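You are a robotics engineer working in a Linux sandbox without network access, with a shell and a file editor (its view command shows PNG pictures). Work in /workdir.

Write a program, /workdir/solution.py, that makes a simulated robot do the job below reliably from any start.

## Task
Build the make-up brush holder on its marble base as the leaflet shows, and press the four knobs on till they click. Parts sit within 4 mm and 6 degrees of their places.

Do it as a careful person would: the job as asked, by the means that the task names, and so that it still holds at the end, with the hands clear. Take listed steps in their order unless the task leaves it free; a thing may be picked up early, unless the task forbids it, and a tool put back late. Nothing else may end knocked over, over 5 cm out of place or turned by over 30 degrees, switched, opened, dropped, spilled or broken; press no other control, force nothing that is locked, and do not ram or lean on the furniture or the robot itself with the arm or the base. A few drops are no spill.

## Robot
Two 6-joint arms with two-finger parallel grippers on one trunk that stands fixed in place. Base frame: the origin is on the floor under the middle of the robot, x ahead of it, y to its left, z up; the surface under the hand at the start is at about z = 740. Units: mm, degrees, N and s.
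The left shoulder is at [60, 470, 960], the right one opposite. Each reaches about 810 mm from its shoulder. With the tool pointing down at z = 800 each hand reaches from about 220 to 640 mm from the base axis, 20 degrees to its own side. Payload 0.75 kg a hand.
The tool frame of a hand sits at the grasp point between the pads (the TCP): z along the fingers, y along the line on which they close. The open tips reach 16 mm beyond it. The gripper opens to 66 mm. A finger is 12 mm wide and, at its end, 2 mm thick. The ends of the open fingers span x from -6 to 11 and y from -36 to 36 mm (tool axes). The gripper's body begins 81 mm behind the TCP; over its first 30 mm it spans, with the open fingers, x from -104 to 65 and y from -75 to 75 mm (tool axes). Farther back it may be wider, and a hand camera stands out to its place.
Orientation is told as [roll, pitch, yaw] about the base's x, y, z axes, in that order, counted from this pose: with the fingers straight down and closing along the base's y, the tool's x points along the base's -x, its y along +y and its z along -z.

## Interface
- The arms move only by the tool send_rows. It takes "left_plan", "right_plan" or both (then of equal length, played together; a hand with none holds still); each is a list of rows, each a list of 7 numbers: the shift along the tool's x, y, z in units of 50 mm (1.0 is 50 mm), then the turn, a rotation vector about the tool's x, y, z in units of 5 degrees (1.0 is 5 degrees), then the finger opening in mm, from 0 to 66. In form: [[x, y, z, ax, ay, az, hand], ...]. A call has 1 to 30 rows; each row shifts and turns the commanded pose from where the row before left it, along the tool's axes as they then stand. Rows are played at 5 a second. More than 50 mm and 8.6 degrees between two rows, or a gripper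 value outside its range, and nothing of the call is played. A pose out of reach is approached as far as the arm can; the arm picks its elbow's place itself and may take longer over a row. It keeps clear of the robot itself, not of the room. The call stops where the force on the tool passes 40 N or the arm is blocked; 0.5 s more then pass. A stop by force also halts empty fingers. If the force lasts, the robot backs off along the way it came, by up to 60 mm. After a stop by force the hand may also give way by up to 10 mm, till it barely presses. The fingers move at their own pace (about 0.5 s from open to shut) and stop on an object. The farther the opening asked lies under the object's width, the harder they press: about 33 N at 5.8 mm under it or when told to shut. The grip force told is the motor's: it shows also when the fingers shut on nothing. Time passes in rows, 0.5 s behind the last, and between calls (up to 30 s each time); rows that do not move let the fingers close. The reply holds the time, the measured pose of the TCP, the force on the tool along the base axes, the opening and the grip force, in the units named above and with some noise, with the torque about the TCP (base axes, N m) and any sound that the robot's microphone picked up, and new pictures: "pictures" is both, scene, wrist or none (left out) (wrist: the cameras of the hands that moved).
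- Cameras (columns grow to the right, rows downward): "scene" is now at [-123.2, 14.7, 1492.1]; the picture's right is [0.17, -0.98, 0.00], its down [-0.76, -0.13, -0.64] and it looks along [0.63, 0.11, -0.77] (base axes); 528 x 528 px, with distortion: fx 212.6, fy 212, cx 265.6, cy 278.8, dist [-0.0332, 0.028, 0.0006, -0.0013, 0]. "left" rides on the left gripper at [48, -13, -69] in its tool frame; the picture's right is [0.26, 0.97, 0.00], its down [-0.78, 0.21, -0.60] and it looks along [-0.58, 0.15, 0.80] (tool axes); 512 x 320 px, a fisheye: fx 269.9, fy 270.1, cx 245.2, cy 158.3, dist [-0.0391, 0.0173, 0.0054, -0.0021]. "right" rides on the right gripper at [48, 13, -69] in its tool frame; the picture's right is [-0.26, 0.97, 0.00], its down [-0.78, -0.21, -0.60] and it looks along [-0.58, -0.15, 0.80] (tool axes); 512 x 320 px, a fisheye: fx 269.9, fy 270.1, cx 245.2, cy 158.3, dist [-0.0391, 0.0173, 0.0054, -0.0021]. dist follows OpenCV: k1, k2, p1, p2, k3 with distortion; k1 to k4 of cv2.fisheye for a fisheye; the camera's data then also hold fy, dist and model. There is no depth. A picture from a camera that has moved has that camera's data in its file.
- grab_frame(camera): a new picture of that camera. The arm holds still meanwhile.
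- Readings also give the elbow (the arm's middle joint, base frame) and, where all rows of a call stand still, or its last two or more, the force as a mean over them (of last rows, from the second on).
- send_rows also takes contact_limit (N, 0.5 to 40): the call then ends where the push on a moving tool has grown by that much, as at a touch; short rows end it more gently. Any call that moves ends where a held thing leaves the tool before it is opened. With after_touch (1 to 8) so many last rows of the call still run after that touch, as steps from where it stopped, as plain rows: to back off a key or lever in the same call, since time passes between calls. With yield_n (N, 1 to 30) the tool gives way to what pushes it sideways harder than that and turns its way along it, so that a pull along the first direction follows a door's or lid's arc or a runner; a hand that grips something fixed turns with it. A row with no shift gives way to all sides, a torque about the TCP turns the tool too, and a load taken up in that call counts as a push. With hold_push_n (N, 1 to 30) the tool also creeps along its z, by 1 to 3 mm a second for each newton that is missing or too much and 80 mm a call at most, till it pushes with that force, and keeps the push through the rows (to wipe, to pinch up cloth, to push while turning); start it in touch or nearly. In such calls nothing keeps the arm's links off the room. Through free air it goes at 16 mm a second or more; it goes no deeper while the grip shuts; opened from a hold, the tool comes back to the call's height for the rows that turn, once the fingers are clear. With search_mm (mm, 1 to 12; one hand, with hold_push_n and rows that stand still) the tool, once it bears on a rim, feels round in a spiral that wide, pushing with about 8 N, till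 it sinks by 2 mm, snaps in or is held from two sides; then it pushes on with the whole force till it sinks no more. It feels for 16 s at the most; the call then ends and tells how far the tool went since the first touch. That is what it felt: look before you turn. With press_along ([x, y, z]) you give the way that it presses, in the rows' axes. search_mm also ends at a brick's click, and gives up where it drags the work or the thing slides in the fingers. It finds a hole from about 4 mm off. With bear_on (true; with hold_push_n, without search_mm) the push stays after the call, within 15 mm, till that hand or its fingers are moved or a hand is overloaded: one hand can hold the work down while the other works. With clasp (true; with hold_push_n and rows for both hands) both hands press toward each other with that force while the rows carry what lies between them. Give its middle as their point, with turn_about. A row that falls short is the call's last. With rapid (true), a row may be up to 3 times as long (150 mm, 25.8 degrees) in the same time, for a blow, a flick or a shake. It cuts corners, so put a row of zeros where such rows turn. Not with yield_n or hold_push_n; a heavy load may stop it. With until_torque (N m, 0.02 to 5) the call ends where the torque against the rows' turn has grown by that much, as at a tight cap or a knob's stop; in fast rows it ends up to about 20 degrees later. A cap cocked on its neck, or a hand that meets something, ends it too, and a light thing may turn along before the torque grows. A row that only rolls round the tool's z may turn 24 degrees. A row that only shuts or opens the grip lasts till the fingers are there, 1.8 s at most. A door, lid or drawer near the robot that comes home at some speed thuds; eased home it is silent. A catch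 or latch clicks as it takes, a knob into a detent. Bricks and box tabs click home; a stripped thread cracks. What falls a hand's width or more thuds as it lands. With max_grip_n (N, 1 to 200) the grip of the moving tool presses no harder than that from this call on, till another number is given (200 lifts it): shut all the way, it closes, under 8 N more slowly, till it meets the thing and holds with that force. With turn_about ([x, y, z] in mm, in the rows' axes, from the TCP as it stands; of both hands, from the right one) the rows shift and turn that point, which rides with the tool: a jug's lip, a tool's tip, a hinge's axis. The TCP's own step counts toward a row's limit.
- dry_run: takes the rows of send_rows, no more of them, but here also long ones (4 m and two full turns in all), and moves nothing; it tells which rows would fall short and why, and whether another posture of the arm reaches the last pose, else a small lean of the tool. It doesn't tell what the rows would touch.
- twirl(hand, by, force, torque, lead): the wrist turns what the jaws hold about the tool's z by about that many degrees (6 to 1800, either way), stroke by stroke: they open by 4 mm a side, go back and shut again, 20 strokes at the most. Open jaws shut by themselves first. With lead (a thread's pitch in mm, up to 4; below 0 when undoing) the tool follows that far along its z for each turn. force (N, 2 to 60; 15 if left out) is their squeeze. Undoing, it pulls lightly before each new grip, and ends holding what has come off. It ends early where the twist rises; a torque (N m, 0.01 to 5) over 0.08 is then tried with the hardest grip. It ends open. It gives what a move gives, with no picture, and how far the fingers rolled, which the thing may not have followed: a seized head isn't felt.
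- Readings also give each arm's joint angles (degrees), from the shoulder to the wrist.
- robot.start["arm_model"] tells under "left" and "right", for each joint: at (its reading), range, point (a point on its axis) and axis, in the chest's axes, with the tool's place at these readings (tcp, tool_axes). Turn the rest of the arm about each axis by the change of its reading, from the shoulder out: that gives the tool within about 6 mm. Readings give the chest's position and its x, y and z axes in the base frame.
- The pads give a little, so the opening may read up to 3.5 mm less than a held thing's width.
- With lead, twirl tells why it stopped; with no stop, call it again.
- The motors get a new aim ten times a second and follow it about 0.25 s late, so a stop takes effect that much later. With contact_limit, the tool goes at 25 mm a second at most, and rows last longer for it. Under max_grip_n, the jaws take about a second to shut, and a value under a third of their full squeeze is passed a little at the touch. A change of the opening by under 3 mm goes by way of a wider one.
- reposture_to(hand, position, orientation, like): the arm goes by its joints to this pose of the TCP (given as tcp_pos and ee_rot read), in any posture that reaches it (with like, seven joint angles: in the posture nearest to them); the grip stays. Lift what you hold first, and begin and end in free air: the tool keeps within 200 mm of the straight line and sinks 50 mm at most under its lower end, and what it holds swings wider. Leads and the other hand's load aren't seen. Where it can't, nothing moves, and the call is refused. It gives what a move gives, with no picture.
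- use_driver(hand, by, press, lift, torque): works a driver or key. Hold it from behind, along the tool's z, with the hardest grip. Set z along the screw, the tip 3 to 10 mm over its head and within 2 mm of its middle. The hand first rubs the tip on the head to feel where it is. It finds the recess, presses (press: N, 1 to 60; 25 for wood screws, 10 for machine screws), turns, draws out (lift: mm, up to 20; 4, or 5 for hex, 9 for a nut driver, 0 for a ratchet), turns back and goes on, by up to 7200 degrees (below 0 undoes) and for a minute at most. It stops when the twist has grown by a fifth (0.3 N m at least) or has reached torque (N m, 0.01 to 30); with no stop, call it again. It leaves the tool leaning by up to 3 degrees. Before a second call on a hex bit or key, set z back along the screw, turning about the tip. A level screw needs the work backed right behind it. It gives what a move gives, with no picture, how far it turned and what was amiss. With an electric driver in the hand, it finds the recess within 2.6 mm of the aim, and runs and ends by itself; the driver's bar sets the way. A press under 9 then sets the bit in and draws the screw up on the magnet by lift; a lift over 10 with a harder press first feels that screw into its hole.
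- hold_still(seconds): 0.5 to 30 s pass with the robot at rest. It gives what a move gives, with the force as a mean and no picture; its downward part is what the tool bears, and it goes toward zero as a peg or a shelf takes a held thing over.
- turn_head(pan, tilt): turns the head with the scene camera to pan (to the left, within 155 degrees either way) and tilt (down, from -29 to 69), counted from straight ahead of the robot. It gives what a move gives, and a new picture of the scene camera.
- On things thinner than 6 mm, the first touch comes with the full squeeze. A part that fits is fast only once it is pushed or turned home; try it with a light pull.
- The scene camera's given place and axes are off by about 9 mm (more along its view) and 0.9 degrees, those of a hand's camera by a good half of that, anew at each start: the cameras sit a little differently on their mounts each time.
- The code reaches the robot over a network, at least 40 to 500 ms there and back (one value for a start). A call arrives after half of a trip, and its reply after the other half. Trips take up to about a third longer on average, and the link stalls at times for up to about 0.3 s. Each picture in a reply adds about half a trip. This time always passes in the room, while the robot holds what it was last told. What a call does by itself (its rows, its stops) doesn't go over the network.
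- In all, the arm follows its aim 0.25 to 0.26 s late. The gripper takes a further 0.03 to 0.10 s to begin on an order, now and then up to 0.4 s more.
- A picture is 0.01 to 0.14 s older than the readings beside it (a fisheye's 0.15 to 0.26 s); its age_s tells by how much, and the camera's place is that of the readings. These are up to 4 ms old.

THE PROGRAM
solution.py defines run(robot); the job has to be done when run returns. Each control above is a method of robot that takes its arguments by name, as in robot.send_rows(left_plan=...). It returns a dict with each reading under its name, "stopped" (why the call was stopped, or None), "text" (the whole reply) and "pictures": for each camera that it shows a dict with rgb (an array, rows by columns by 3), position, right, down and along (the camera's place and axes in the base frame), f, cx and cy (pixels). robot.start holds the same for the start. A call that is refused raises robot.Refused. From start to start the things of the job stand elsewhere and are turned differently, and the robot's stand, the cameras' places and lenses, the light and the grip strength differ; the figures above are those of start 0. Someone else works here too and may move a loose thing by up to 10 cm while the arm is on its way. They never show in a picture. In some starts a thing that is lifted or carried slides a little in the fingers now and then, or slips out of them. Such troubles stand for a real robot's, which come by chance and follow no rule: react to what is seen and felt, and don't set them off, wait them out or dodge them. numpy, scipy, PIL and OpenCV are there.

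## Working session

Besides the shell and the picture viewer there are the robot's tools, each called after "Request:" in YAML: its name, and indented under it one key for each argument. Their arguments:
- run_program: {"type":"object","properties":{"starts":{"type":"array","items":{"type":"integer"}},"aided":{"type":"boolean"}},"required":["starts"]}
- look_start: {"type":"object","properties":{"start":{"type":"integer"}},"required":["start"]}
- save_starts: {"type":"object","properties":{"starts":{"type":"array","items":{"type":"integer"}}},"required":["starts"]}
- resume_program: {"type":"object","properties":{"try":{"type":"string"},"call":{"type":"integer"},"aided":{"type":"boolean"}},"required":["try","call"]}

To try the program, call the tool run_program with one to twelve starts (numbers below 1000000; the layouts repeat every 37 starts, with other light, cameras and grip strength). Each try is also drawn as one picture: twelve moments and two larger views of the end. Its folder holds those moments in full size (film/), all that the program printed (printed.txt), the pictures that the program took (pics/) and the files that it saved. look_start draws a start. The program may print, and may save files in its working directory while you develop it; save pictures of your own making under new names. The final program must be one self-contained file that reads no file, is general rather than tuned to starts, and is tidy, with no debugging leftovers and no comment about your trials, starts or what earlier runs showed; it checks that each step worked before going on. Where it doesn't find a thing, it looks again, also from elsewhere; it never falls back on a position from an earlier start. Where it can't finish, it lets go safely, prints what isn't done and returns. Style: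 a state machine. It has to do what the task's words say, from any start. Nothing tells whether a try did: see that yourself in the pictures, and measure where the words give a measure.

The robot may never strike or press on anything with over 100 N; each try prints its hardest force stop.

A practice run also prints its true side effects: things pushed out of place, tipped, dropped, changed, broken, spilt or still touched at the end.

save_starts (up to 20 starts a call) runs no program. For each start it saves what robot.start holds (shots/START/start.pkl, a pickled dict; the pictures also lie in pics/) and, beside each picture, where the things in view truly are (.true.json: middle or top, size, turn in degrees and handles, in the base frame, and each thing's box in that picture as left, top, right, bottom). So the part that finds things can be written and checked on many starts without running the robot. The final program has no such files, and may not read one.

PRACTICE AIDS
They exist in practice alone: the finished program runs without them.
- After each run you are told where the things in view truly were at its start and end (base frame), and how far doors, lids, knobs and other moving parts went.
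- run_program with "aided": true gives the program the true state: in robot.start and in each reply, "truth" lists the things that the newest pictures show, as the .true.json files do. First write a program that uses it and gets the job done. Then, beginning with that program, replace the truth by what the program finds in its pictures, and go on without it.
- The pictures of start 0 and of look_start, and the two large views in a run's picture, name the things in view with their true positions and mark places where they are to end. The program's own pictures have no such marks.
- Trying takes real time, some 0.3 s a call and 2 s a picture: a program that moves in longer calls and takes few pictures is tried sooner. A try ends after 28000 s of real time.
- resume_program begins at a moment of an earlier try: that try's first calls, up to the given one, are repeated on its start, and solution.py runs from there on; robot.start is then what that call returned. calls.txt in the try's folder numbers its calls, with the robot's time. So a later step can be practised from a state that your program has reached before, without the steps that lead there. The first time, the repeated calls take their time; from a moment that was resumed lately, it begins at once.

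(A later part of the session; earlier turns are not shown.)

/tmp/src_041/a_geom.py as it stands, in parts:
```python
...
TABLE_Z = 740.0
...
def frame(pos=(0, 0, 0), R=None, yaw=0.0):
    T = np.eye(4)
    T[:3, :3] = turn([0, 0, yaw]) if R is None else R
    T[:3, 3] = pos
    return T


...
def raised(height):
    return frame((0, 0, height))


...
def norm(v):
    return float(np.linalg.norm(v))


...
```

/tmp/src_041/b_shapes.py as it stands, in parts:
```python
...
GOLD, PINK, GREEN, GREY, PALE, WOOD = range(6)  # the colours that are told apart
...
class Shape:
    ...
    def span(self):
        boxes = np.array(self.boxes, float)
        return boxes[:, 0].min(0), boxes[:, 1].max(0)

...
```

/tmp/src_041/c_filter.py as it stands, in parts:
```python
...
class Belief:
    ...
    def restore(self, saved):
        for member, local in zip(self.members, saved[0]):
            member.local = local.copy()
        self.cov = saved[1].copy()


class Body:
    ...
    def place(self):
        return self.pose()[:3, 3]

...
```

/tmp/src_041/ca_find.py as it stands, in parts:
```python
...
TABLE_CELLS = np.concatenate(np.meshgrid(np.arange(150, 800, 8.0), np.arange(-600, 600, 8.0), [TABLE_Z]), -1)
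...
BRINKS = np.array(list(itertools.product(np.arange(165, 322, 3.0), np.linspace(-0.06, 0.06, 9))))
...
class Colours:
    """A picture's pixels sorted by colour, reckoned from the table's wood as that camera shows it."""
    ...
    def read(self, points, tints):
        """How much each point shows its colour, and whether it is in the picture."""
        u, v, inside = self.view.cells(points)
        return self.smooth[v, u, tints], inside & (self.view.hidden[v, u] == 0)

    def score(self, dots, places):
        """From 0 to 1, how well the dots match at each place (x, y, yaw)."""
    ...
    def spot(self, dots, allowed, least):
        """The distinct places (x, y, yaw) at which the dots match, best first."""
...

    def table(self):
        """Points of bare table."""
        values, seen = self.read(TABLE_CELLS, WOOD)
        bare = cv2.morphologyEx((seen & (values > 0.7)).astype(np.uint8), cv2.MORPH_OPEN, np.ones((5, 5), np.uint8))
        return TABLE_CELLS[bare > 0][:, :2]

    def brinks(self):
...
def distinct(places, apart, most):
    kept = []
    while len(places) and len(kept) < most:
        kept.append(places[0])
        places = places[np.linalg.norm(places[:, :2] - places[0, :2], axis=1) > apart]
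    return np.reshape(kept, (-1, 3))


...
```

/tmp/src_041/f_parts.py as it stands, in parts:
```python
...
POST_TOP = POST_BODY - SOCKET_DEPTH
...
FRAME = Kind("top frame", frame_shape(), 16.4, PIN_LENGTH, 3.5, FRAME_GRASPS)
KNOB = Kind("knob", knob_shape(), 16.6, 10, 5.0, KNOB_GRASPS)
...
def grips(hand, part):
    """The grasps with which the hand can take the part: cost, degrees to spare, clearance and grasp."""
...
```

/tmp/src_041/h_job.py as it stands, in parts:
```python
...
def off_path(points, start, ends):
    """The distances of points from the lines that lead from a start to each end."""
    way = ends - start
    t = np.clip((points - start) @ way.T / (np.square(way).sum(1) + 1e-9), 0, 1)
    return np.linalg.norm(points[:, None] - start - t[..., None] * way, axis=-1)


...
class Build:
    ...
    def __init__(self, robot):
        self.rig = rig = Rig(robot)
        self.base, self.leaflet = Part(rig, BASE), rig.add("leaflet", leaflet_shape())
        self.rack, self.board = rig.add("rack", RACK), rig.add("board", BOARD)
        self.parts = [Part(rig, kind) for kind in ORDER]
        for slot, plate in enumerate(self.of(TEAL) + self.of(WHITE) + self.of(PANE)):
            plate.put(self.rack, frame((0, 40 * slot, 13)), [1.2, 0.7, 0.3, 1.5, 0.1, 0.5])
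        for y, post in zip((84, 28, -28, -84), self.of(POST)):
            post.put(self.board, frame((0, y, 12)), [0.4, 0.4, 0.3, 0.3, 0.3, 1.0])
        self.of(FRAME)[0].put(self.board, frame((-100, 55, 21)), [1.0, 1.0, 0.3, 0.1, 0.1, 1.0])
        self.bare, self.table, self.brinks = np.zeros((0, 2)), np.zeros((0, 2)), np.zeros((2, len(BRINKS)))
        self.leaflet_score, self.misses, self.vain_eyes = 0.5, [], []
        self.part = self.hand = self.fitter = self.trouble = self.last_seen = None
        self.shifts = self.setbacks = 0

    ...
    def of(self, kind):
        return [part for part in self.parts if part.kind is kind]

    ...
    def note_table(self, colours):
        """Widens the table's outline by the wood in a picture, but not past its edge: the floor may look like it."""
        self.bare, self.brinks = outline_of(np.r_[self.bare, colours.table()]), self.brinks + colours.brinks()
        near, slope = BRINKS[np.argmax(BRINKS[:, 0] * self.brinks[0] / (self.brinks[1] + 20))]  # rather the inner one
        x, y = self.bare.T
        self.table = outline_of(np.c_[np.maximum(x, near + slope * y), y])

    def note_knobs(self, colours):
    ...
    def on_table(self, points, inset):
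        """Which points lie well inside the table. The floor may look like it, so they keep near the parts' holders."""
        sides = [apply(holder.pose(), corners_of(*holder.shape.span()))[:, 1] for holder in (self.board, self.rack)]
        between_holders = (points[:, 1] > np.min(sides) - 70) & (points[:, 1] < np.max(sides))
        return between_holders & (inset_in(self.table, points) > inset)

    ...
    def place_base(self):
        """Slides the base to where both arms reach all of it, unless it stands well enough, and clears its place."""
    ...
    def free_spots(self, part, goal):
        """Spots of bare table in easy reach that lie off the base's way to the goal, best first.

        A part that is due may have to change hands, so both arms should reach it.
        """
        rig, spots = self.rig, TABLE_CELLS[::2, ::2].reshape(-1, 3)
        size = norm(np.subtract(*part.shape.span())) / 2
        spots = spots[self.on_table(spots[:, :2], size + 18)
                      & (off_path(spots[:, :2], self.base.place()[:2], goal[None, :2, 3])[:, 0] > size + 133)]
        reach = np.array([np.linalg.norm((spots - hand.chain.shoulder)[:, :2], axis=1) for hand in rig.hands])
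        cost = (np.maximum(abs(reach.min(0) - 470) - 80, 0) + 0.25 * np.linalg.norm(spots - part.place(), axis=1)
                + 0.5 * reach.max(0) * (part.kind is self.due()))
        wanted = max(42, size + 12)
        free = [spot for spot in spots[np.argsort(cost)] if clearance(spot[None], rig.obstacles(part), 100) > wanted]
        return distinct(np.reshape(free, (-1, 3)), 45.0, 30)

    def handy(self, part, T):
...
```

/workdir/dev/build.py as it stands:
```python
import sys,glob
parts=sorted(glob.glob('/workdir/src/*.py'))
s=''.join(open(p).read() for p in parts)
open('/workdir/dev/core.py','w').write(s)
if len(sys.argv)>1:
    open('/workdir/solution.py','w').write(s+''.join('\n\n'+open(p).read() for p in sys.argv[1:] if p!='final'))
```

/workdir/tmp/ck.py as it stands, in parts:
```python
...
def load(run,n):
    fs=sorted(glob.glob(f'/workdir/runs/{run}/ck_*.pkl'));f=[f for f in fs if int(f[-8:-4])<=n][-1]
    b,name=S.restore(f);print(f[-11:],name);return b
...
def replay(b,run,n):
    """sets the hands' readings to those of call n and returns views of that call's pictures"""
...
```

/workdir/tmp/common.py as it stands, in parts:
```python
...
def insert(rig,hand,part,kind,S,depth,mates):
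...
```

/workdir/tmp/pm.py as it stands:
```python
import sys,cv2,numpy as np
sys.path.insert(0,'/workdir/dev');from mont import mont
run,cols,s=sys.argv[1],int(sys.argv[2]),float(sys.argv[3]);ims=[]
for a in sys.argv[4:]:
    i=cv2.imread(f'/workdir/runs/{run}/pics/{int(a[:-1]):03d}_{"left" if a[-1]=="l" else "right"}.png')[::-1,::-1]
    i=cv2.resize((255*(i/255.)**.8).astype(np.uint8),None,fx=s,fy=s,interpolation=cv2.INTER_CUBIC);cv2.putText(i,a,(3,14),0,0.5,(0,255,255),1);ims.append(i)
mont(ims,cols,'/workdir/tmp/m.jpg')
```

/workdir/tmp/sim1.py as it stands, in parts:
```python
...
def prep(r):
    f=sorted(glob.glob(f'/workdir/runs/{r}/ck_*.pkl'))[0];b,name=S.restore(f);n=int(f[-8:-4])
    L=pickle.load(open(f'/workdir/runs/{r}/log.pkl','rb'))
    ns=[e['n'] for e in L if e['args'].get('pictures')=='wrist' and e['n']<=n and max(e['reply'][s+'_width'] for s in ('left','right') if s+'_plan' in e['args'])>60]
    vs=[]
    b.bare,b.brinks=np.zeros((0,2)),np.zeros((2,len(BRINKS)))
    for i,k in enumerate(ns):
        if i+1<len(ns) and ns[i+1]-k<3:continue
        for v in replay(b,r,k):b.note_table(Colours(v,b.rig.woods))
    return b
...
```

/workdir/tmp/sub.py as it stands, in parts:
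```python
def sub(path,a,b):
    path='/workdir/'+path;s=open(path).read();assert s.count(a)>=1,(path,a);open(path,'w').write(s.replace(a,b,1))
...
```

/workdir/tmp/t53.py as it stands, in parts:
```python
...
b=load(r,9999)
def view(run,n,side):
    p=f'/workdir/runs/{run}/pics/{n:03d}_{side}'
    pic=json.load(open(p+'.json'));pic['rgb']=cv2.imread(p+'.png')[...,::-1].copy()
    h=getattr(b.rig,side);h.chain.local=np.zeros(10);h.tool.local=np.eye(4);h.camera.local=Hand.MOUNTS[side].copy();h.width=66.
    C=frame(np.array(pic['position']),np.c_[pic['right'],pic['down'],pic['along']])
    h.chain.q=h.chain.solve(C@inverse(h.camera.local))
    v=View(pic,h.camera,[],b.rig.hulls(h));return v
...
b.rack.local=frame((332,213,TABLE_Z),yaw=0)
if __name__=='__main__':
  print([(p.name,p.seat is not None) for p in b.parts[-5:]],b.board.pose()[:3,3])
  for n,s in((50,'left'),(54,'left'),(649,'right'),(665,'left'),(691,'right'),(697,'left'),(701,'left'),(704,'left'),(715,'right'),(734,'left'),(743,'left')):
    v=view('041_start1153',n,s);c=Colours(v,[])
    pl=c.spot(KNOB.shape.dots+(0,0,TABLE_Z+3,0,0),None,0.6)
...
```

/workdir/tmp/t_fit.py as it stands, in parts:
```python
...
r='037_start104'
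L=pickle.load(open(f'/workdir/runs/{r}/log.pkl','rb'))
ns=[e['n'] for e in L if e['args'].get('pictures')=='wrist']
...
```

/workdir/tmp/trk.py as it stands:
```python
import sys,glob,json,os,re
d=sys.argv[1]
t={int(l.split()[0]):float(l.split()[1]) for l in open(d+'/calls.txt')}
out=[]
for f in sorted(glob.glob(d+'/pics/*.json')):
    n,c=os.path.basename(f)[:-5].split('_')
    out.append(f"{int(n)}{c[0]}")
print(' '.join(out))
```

View /workdir/tmp/m2.jpg

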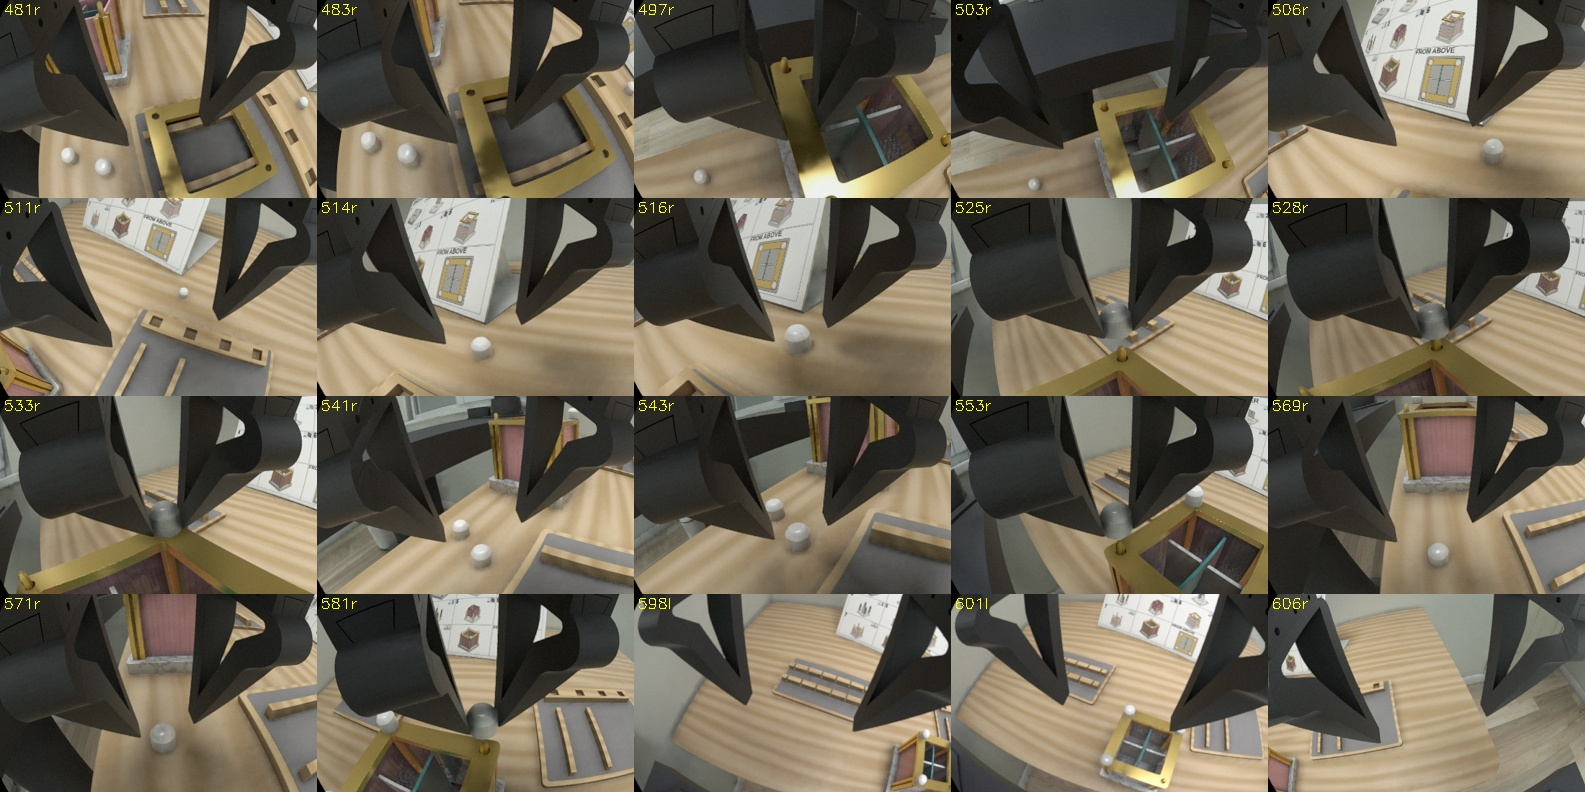

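```bash
cd /workdir; python tmp/trk.py runs/041_start1146 | cut -c1-260; awk '$1>=45 && $1<=125' runs/041_start1146/calls.txt | awk '{printf "%s:%s%s ",$1,$2,substr($4,1,1)}'; P=$(python tmp/trk.py runs/041_start1146 | tr ' ' '\n' | awk '$0+0>=44 && $0+0<150' | head -20 | tr '\n' ' '); python tmp/pm.py 041_start1146 5 0.62 $P; cp tmp/m.jpg tmp/m2.jpg; sed -i 's/Colours(v,\[\])/Colours(v,{})/' tmp/t53.py; cd tmp; timeout 100 python t53.py
```

```text
0l 0r 0s 7l 9l 11l 13l 16l 24r 26r 29r 30r 34r 38r 44l 51r 53r 72l 74l 87l 90l 93l 104l 104r 107l 107r 115l 115r 122l 122r 126l 128l 140l 140r 143l 143r 145l 145r 156l 156r 158l 158r 170l 170r 176l 176r 183r 186r 190r 192r 201l 201r 208l 208r 214l 214r 217r 21
45:65.8s 46:67.3s 47:69.3s 48:69.4d 49:71.9s 50:73.9s 51:74.7s 52:75.7s 53:77.7s 54:78.0d 55:82.5s 56:82.7d 57:87.1s 58:87.9s 59:89.3s 60:90.1s 61:91.0s 62:92.7s 63:94.1s 64:100.5s 65:101.3s 66:102.6s 67:104.6s 68:104.8d 69:111.4s 70:112.2s 71:112.7d 72:115.7s 73:116.5s 74:117.8s 75:118.7s 76:119.6s 77:121.0s 78:122.4s 79:124.5s 80:124.8d 81:128.2s 82:128.4d 83:132.4s 84:133.3s 85:134.3d 86:135.3s 87:136.1s 88:138.3s 89:139.1s 90:140.5s 91:141.3s 92:145.8s 93:147.0s 94:147.8s 95:151.6s 96:152.4s 97:153.4s 98:155.4s 99:156.8s 100:157.7s 101:158.2d 102:162.0s 103:162.8s 104:164.2s 105:165.0s 106:165.9s 107:167.3s 108:168.8s 109:170.8s 110:171.2d 111:173.8s 112:174.0d 113:180.6s 114:182.8s 115:183.6s 116:184.1d 117:185.1s 118:185.9s 119:189.6s 120:190.4s 121:191.7s 122:192.5s 123:193.3s 124:194.2s 125:195.0s ck_0608.pkl fetch
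[('top frame', True), ('knob', True), ('knob', True), ('knob', True), ('knob', True)] [ 435. -165.  740.]
50 left [([407.0, 44.0], 0.95), ([267.0, 45.0], 0.91), ([430.0, 30.0], 0.62)]
54 left [([408.0, -8.0], 0.99), ([506.0, -144.0], 0.93), ([472.0, 148.0], 0.8), ([271.0, 64.0], 0.75), ([408.0, 57.0], 0.75)]
649 right [([298.0, 52.0], 0.94), ([307.0, 82.0], 0.91), ([212.0, 67.0], 0.86), ([314.0, 104.0], 0.82), ([464.0, 58.0], 0.8)]
665 left [([243.0, 82.0], 0.98), ([424.0, 148.0], 0.98), ([320.0, 58.0], 0.83), ([475.0, -21.0], 0.78), ([542.0, 88.0], 0.78)]
691 right [([213.0, 67.0], 1.0), ([295.0, 51.0], 0.9), ([463.0, 47.0], 0.89), ([486.0, -658.0], 0.62)]
697 left [([242.0, 59.0], 1.0), ([322.0, 31.0], 0.81), ([358.0, 76.0], 0.63)]
701 left [([390.0, 82.0], 0.83), ([345.0, 171.0], 0.75), ([297.0, 87.0], 0.75), ([367.0, -41.0], 0.74), ([270.0, 13.0], 0.72)]
704 left [([443.0, 157.0], 0.91), ([324.0, 57.0], 0.86), ([336.0, 83.0], 0.81), ([500.0, -16.0], 0.78), ([573.0, 95.0], 0.73)]
715 right [([297.0, 53.0], 0.92), ([308.0, 87.0], 0.9), ([380.0, 245.0], 0.89), ([317.0, 115.0], 0.77), ([332.0, 154.0], 0.74)]
734 left [([473.0, 83.0], 1.0), ([390.0, 124.0], 0.9), ([695.0, 173.0], 0.68), ([581.0, -71.0], 0.66), ([298.0, -110.0], 0.64)]
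743 left [([242.0, 59.0], 0.99), ([323.0, 30.0], 0.78), ([359.0, 75.0], 0.64)]
(224, 55) [0, 0]
    [399.   7. 757.] [-inf, -inf]
    [434.  88. 757.] [-inf, -inf]
    [353. 123. 757.] [-inf, -inf]
    [318.  42. 757.] [-inf, -inf]
(215, 50) [0, 0]
    [399.   7. 757.] [-inf, -inf]
    [434.  88. 757.] [-inf, -inf]
    [353. 123. 757.] [-inf, -inf]
    [318.  42. 757.] [-inf, -inf]
(235, 60) [0, 0]
    [399.   7. 757.] [-inf, -inf]
    [434.  88. 757.] [-inf, -inf]
    [353. 123. 757.] [-inf, -inf]
    [318.  42. 757.] [-inf, -inf]
(205, 45) [0, 0]
    [399.   7. 757.] [-inf, -inf]
    [434.  88. 757.] [-inf, -inf]
    [353. 123. 757.] [-inf, -inf]
    [318.  42. 757.] [-inf, -inf]
(263, 30) [0, 2]
    [399.   7. 757.] [-inf, np.float64(2.2)]
    [434.  88. 757.] [-inf, np.float64(2.2)]
    [353. 123. 757.] [-inf, np.float64(2.4)]
    [318.  42. 757.] [-inf, np.float64(2.3)]
```

View /workdir/tmp/m2.jpg

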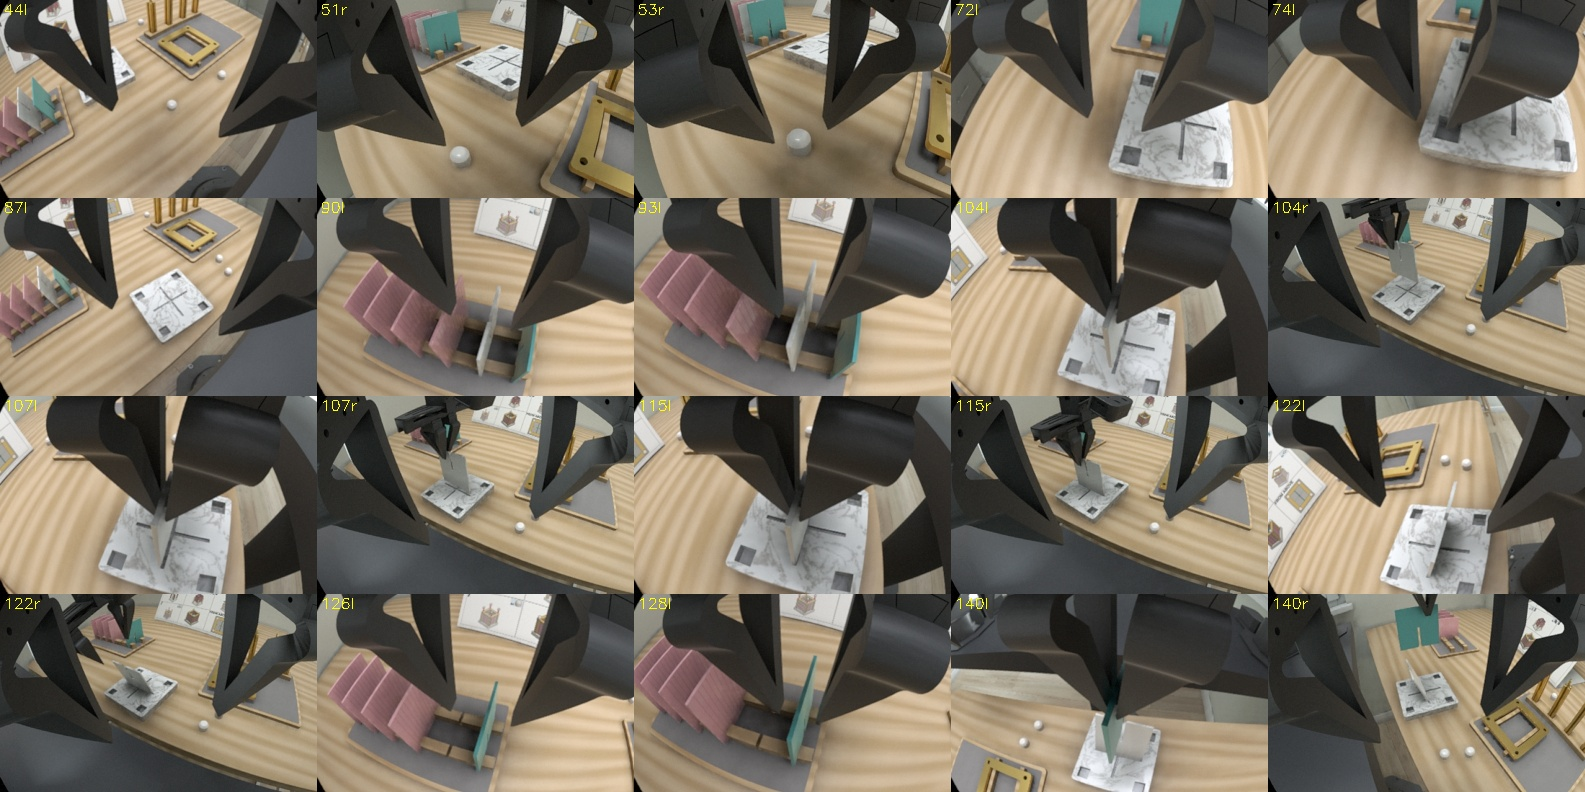

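```bash
cd /workdir; cat > tmp/t53b.py <<'EOF'
from t53 import *
D=KNOB.shape.dots+(0,0,TABLE_Z+3,0,0)
def show(run,first,items):
  W={}
  for n,s in first:Colours(view(run,n,s),W);print('wood',n,s,np.exp(W[getattr(b.rig,s).camera]).round())
  for n,s in items:
    v=view(run,n,s);c=Colours(v,W);pl=c.spot(D,None,0.6);w={};Colours(v,w)
    print(n,s,np.exp(list(w.values())[0]).round(),[(p[:2].round().tolist(),round(float(c.score(D,p[None])[0]),2)) for p in pl[:4]])
show('041_start1153',[(13,'left'),(30,'right')],[(17,'left'),(34,'right'),(38,'right'),(45,'left'),(50,'left'),(665,'left'),(691,'right'),(697,'left'),(743,'left')])
show('041_start1153',[(635,'left'),(643,'right')],[(665,'left'),(691,'right'),(697,'left'),(743,'left')])
show('041_start1146',[(13,'left'),(30,'right')],[(16,'left'),(34,'right'),(38,'right'),(44,'left'),(87,'left')])
EOF
cd tmp; timeout 100 python t53b.py; cd ..; python tmp/pm.py 041_start1146 4 0.62 13l 16l 30r 34r 38r 44l 87l 601l; grep -n "woods" src/*.py
```

```text
ck_0608.pkl fetch
wood 13 left [132. 109.  81.]
wood 30 right [144. 115.  82.]
17 left [131. 111.  81.] [([282.0, 55.0], 0.95), ([345.0, 73.0], 0.78), ([396.0, 173.0], 0.75), ([370.0, 337.0], 0.63)]
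34 right [138. 109.  77.] [([277.0, -228.0], 1.0), ([531.0, -150.0], 0.95), ([314.0, 69.0], 0.8), ([401.0, -14.0], 0.63)]
38 right [116.  91.  66.] [([412.0, -26.0], 1.0), ([254.0, 25.0], 0.99), ([402.0, 50.0], 0.98), ([514.0, 4.0], 0.9)]
45 left [149. 126.  93.] [([278.0, 51.0], 1.0), ([418.0, -15.0], 0.99), ([482.0, 145.0], 0.8), ([414.0, 53.0], 0.73)]
50 left [142. 120.  89.] [([407.0, 43.0], 0.92), ([268.0, 44.0], 0.91), ([429.0, 30.0], 0.62)]
665 left [145. 121.  89.] [([243.0, 84.0], 0.99), ([424.0, 148.0], 0.98), ([294.0, -27.0], 0.84), ([320.0, 63.0], 0.78)]
691 right [147. 116.  83.] [([213.0, 67.0], 1.0), ([298.0, 50.0], 0.92), ([464.0, 48.0], 0.88), ([489.0, -662.0], 0.61)]
697 left [151. 129.  95.] [([241.0, 60.0], 1.0), ([323.0, 33.0], 0.74)]
743 left [154. 131.  96.] [([241.0, 61.0], 1.0), ([321.0, 34.0], 0.75), ([280.0, -48.0], 0.6)]
wood 635 left [129. 107.  78.]
wood 643 right [162. 128.  91.]
665 left [147. 124.  91.] [([424.0, 149.0], 0.98), ([242.0, 82.0], 0.97), ([370.0, 158.0], 0.78), ([320.0, 62.0], 0.78)]
691 right [147. 116.  83.] [([213.0, 68.0], 0.99), ([296.0, 53.0], 0.91), ([465.0, 49.0], 0.9)]
697 left [151. 129.  95.] [([241.0, 60.0], 1.0), ([322.0, 36.0], 0.74), ([281.0, -48.0], 0.6)]
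743 left [154. 131.  96.] [([242.0, 60.0], 1.0), ([323.0, 30.0], 0.75), ([281.0, -48.0], 0.64)]
wood 13 left [186. 159. 124.]
wood 30 right [188. 163. 125.]
16 left [192. 166. 130.] [([340.0, -93.0], 0.99), ([365.0, 32.0], 0.99), ([475.0, 39.0], 0.74), ([500.0, 151.0], 0.64)]
34 right [167. 145. 110.] [([343.0, 22.0], 0.97), ([324.0, -106.0], 0.92), ([603.0, -104.0], 0.9), ([262.0, -99.0], 0.81)]
38 right [163. 142. 107.] [([346.0, 23.0], 0.98), ([447.0, 35.0], 0.65), ([467.0, 32.0], 0.61)]
44 left [174. 149. 116.] [([359.0, 23.0], 0.99), ([471.0, 28.0], 0.75), ([475.0, 52.0], 0.73), ([563.0, 8.0], 0.64)]
87 left [188. 162. 127.] [([289.0, -82.0], 0.98), ([329.0, -104.0], 0.84), ([265.0, 24.0], 0.72), ([401.0, 109.0], 0.68)]
src/ca_find.py:27:    def __init__(self, view, woods):
src/ca_find.py:30:        if view.camera not in woods:
src/ca_find.py:32:            woods[view.camera] = wood_among(sample(logs, uv)[sample(view.hidden, uv, True, 1) == 0])
src/ca_find.py:33:        red, light, blue = np.moveaxis(logs - woods[view.camera], -1, 0)
src/d_hand.py:153:        self.robot, self.belief, self.things, self.sounds, self.woods = robot, Belief(), [], "", {}
src/d_hand.py:197:        shot = Colours(self.look(hand)[0], self.woods)
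src/f_parts.py:132:    colours = Colours(view, hand.rig.woods)
src/h_job.py:193:        colours = Colours(view, self.rig.woods)
src/h_job.py:258:        colours = Colours(self.rig.look(hand)[0], self.rig.woods)
```

View /workdir/tmp/m.jpg

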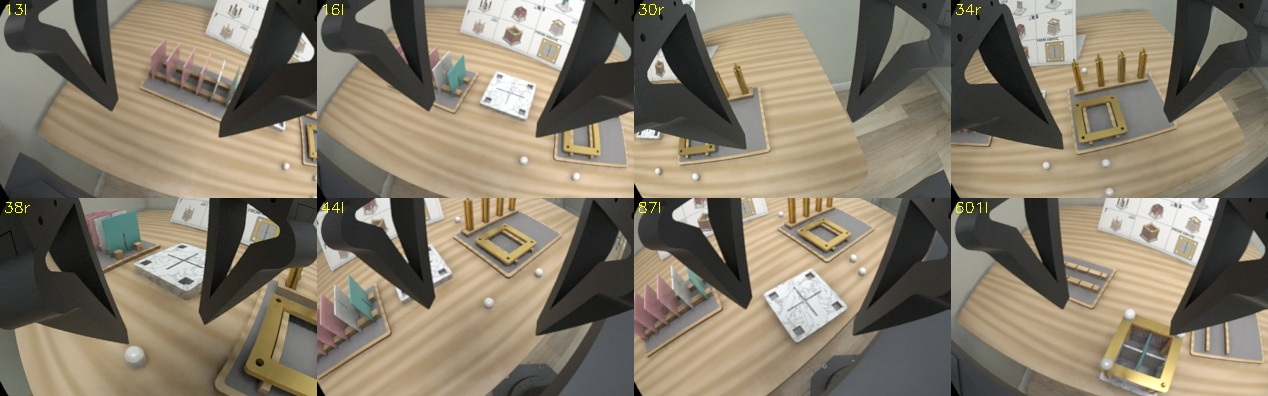

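```bash
cd /workdir; cat > /tmp/ed2.py <<'EOF'
import sys;sys.path.insert(0,'/workdir/tmp')
from sub import sub
sub('src/ca_find.py','''    def table(self):
        """Points of bare table."""
        values, seen = self.read(TABLE_CELLS, WOOD)
        bare = cv2.morphologyEx((seen & (values > 0.7)).astype(np.uint8), cv2.MORPH_OPEN, np.ones((5, 5), np.uint8))
        return TABLE_CELLS[bare > 0][:, :2]
''','''    def wooden(self):
        values, seen = self.read(TABLE_CELLS, WOOD)
        return (seen & (values > 0.7)).astype(np.uint8)

    def table(self):
        """Points of bare table."""
        return TABLE_CELLS[cv2.morphologyEx(self.wooden(), cv2.MORPH_OPEN, np.ones((5, 5), np.uint8)) > 0][:, :2]

    def clearings(self):
        """Which cells of the table show nothing but wood for a hand's breadth."""
        return cv2.erode(self.wooden(), np.ones((9, 9), np.uint8), borderValue=0) > 0
''')
sub('src/h_job.py','''        self.leaflet_score, self.misses, self.vain_eyes = 0.5, [], []
''','''        self.clearings = np.zeros(TABLE_CELLS.shape[:2], bool)
        self.leaflet_score, self.misses, self.vain_eyes = 0.5, [], []
''')
sub('src/h_job.py','''        x, y = self.bare.T
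''','''        x, y = self.bare.T
        self.clearings |= colours.clearings()
''')
sub('src/h_job.py','''        A part that is due may have to change hands, so both arms should reach it.
        """
        rig, spots = self.rig, TABLE_CELLS[::2, ::2].reshape(-1, 3)
        size = norm(np.subtract(*part.shape.span())) / 2
        spots = spots[self.on_table(spots[:, :2], size + 18)
                      & (off_path(spots[:, :2], self.base.place()[:2], goal[None, :2, 3])[:, 0] > size + 133)]
''','''        A part that is due may have to change hands, so both arms should reach it. One that has to wait should
        stand where no knob can have been overlooked, and where it can be taken when the holder has grown.
        """
        rig, spots, unsure = self.rig, TABLE_CELLS[::2, ::2].reshape(-1, 3), ~self.clearings[::2, ::2].ravel()
        size, due = norm(np.subtract(*part.shape.span())) / 2, part.kind is self.due()
        usable = (self.on_table(spots[:, :2], size + 18)
                  & (off_path(spots[:, :2], self.base.place()[:2], goal[None, :2, 3])[:, 0] > size + 133))
        spots, unsure = spots[usable], unsure[usable]
''')
sub('src/h_job.py','''                + 0.5 * reach.max(0) * (part.kind is self.due()))
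''','''                + (0.5 * reach.max(0) if due else 100 * unsure))
''')
sub('src/h_job.py','''        return distinct(np.reshape(free, (-1, 3)), 45.0, 30)
''','''        spots = distinct(np.reshape(free, (-1, 3)), 45.0, 30)
        return sorted(spots, key=lambda spot: not (due or self.graspable_later(part, frame(spot), goal)))

    def graspable_later(self, part, T, goal):
        """Whether a hand could take the part from this pose, with room to spare, if the holder stood at the goal."""
        top, = self.of(FRAME)
        before = part.parent, part.local, top.parent, top.local
        part.parent, part.local, top.parent, top.local = None, T, None, goal @ raised(POST_TOP + 8)
        found = any(spare > 6 and free > 4 for hand in self.rig.hands for _, spare, free, _ in grips(hand, part))
        part.parent, part.local, top.parent, top.local = before
        return found
''')
EOF
python /tmp/ed2.py; sh tmp/mk.sh; python tmp/lint.py; grep -l "restage knob" runs/03[0-7]*/log.txt | wc -l
cat > tmp/sim7.py <<'EOF'
from ck import *
from multiprocessing import Pool
import time,re
def prep(r):
    f=sorted(glob.glob(f'/workdir/runs/{r}/ck_*.pkl'))[0];b,name=S.restore(f);n=int(f[-8:-4])
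    L=pickle.load(open(f'/workdir/runs/{r}/log.pkl','rb'))
    ns=[e['n'] for e in L if e['args'].get('pictures')=='wrist' and e['n']<=n and max(e['reply'][s+'_width'] for s in ('left','right') if s+'_plan' in e['args'])>60]
    b.bare,b.brinks=np.zeros((0,2)),np.zeros((2,len(BRINKS)));b.clearings=np.zeros(TABLE_CELLS.shape[:2],bool)
    for i,k in enumerate(ns):
        if i+1<len(ns) and ns[i+1]-k<3:continue
        for v in replay(b,r,k):b.note_table(Colours(v,b.rig.woods))
    return b
class Done(Exception):pass
def one(r):
  try:
    b=prep(r);out=[];t=time.time()
    def pk(hand,part,g):out.append('%s %s'%(hand.side[0],part.place()[:2].round()))
    def sd(hand,T):
        i=np.argmin(np.linalg.norm(TABLE_CELLS.reshape(-1,3)-T[:3,3],axis=1))
        out.append('-> %s clear=%d later=%d goal=%s;'%(T[:2,3].round(),b.clearings.ravel()[i],b.graspable_later(b.part,T,G[0]),G[0][:2,3].round()));b.part.local=T
    S.pick,S.set_down=pk,sd;G=[0];rs=b.restage
    def restage(p,g):G[0]=g;return rs(p,g)
    b.restage=restage
    def sl(*a):raise Done
    b.slide_base=sl;S.checkpoint=lambda *a:0
    try:
        for _ in range(4):
            if b.place_base()==b.fetch:break
    except Done:pass
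    except Trouble as e:out.append(repr(e))
    return r,int(r.split('start')[1])%37,int(b.clearings.sum()),round(time.time()-t,1),*out
  except Exception as e:return r,repr(e)
if __name__=='__main__':
    rs={}
    for f in sorted(glob.glob('/workdir/runs/03[2-7]*/log.txt')):
        t=open(f).read();r=f.split('/')[-2]
        if 'restage knob' in t.split('== fetch')[0] and glob.glob(f'/workdir/runs/{r}/ck_*'):rs[int(r.split('start')[1])%37]=r
    print(len(rs),flush=True)
    with Pool(3) as p:
        for o in p.imap_unordered(one,list(rs.values())):print(*o,flush=True)
EOF
cd tmp; nproc; timeout 120 python sim7.py
```

```text
34
2
18
032_start110 36 3336 4.4 l [351.  29.] -> [326. 184.] clear=1 later=1 goal=[360.  40.];
032_start113 2 3075 6.0 l [306.  69.] -> [534. 232.] clear=1 later=1 goal=[270.  90.];
032_start115 4 3449 5.8 l [498.  48.] -> [502. 168.] clear=1 later=1 goal=[360.  50.];
032_start117 6 3224 4.5 l [390.   1.] -> [518. 184.] clear=1 later=1 goal=[380.  60.];
037_start182 34 2273 10.8 l [386. 223.] -> [550. 376.] clear=1 later=1 goal=[270. 200.];
032_start151 3 3610 0.1
033_start196 11 3180 0.1
033_start193 8 3167 5.4 r [289.  59.] -> [310. -88.] clear=1 later=1 goal=[360.  50.];
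033_start202 17 2729 6.5 l [356.  39.] -> [326. 232.] clear=1 later=1 goal=[270.  70.];
033_start197 12 2685 5.8 r [337.  24.] -> [ 342. -104.] clear=1 later=1 goal=[370.  50.];
035_start30 30 3316 0.1
033_start201 16 2765 4.6 l [295.  91.] -> [294.  -8.] clear=1 later=1 goal=[320. 150.];
035_start57 20 3431 4.3 l [436.  80.] -> [342. 200.] clear=1 later=1 goal=[360.  50.];
037_start133 22 3221 11.2 r [371.  39.] -> [ 294. -104.] clear=1 later=1 goal=[310.  40.]; r [299.   3.] -> [ 310. -152.] clear=1 later=1 goal=[310.  40.];
035_start60 23 3118 8.1 r [282.  36.] -> [ 310. -104.] clear=1 later=1 goal=[310. 100.]; r [300.  71.] -> [ 310. -168.] clear=1 later=1 goal=[310. 100.];
037_start64 27 3034 6.4 l [301.  98.] -> [326. 264.] clear=1 later=1 goal=[270. 110.];
035_start62 25 2960 14.9 l [366.  74.] -> [358. 216.] clear=1 later=1 goal=[340.  50.]; r [300.  83.] -> [ 310. -104.] clear=1 later=1 goal=[340.  50.]; l [403. 137.] -> [374. 264.] clear=1 later=1 goal=[340.  50.];
037_start66 29 2691 9.4 l [309.  58.] -> [310. -56.] clear=1 later=1 goal=[310.  90.]; r [327.  60.] -> [ 326. -104.] clear=1 later=1 goal=[310.  90.];
```

```bash
cd /workdir/tmp; cat > t8.py <<'EOF'
from sim7 import *
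b=prep('032_start117');k=b.of(KNOB)[0]
g=frame((376,65,757),yaw=-113);b.base.local=g
for xy in((224,55),(220,105),(518,184)):print(xy,b.graspable_later(k,frame((*xy,TABLE_Z)),g))
import t53
cl=np.zeros(TABLE_CELLS.shape[:2],bool);W={}
for n,s in((13,'left'),(16,'left'),(30,'right'),(34,'right')):cl|=Colours(t53.view('041_start1146',n,s),W).clearings()
d=np.linalg.norm(TABLE_CELLS[...,:2]-(266,-92),axis=-1);print('nearest clearing to the overlooked knob',d[cl].min().round())
EOF
timeout 60 python t8.py; cd ..; python dev/build.py final; python -c "
import importlib.util as u
s=u.spec_from_file_location('s','solution.py');m=u.module_from_spec(s);s.loader.exec_module(m);print('ok',m.run)"; diff /tmp/solution_final_041.py solution.py; awk 'length>120' solution.py | wc -l
```

```text
(224, 55) False
(220, 105) False
(518, 184) True
ck_0608.pkl fetch
nearest clearing to the overlooked knob 57.0
ok <function run at 0x7f75152a0a40>
914a915,918
>     def wooden(self):
>         values, seen = self.read(TABLE_CELLS, WOOD)
>         return (seen & (values > 0.7)).astype(np.uint8)
> 
917,919c921,925
<         values, seen = self.read(TABLE_CELLS, WOOD)
<         bare = cv2.morphologyEx((seen & (values > 0.7)).astype(np.uint8), cv2.MORPH_OPEN, np.ones((5, 5), np.uint8))
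<         return TABLE_CELLS[bare > 0][:, :2]
---
>         return TABLE_CELLS[cv2.morphologyEx(self.wooden(), cv2.MORPH_OPEN, np.ones((5, 5), np.uint8)) > 0][:, :2]
> 
>     def clearings(self):
>         """Which cells of the table show nothing but wood for a hand's breadth."""
>         return cv2.erode(self.wooden(), np.ones((9, 9), np.uint8), borderValue=0) > 0
2235a2242
>         self.clearings = np.zeros(TABLE_CELLS.shape[:2], bool)
2320a2328
>         self.clearings |= colours.clearings()
2480c2488,2489
<         A part that is due may have to change hands, so both arms should reach it.
---
>         A part that is due may have to change hands, so both arms should reach it. One that has to wait should
>         stand where no knob can have been overlooked, and where it can be taken when the holder has grown.
2482,2485c2491,2495
<         rig, spots = self.rig, TABLE_CELLS[::2, ::2].reshape(-1, 3)
<         size = norm(np.subtract(*part.shape.span())) / 2
<         spots = spots[self.on_table(spots[:, :2], size + 18)
<                       & (off_path(spots[:, :2], self.base.place()[:2], goal[None, :2, 3])[:, 0] > size + 133)]
---
>         rig, spots, unsure = self.rig, TABLE_CELLS[::2, ::2].reshape(-1, 3), ~self.clearings[::2, ::2].ravel()
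>         size, due = norm(np.subtract(*part.shape.span())) / 2, part.kind is self.due()
>         usable = (self.on_table(spots[:, :2], size + 18)
>                   & (off_path(spots[:, :2], self.base.place()[:2], goal[None, :2, 3])[:, 0] > size + 133))
>         spots, unsure = spots[usable], unsure[usable]
2488c2498
<                 + 0.5 * reach.max(0) * (part.kind is self.due()))
---
>                 + (0.5 * reach.max(0) if due else 100 * unsure))
2491c2501,2511
<         return distinct(np.reshape(free, (-1, 3)), 45.0, 30)
---
>         spots = distinct(np.reshape(free, (-1, 3)), 45.0, 30)
>         return sorted(spots, key=lambda spot: not (due or self.graspable_later(part, frame(spot), goal)))
> 
>     def graspable_later(self, part, T, goal):
>         """Whether a hand could take the part from this pose, with room to spare, if the holder stood at the goal."""
>         top, = self.of(FRAME)
>         before = part.parent, part.local, top.parent, top.local
>         part.parent, part.local, top.parent, top.local = None, T, None, goal @ raised(POST_TOP + 8)
>         found = any(spare > 6 and free > 4 for hand in self.rig.hands for _, spare, free, _ in grips(hand, part))
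>         part.parent, part.local, top.parent, top.local = before
>         return found
0
```

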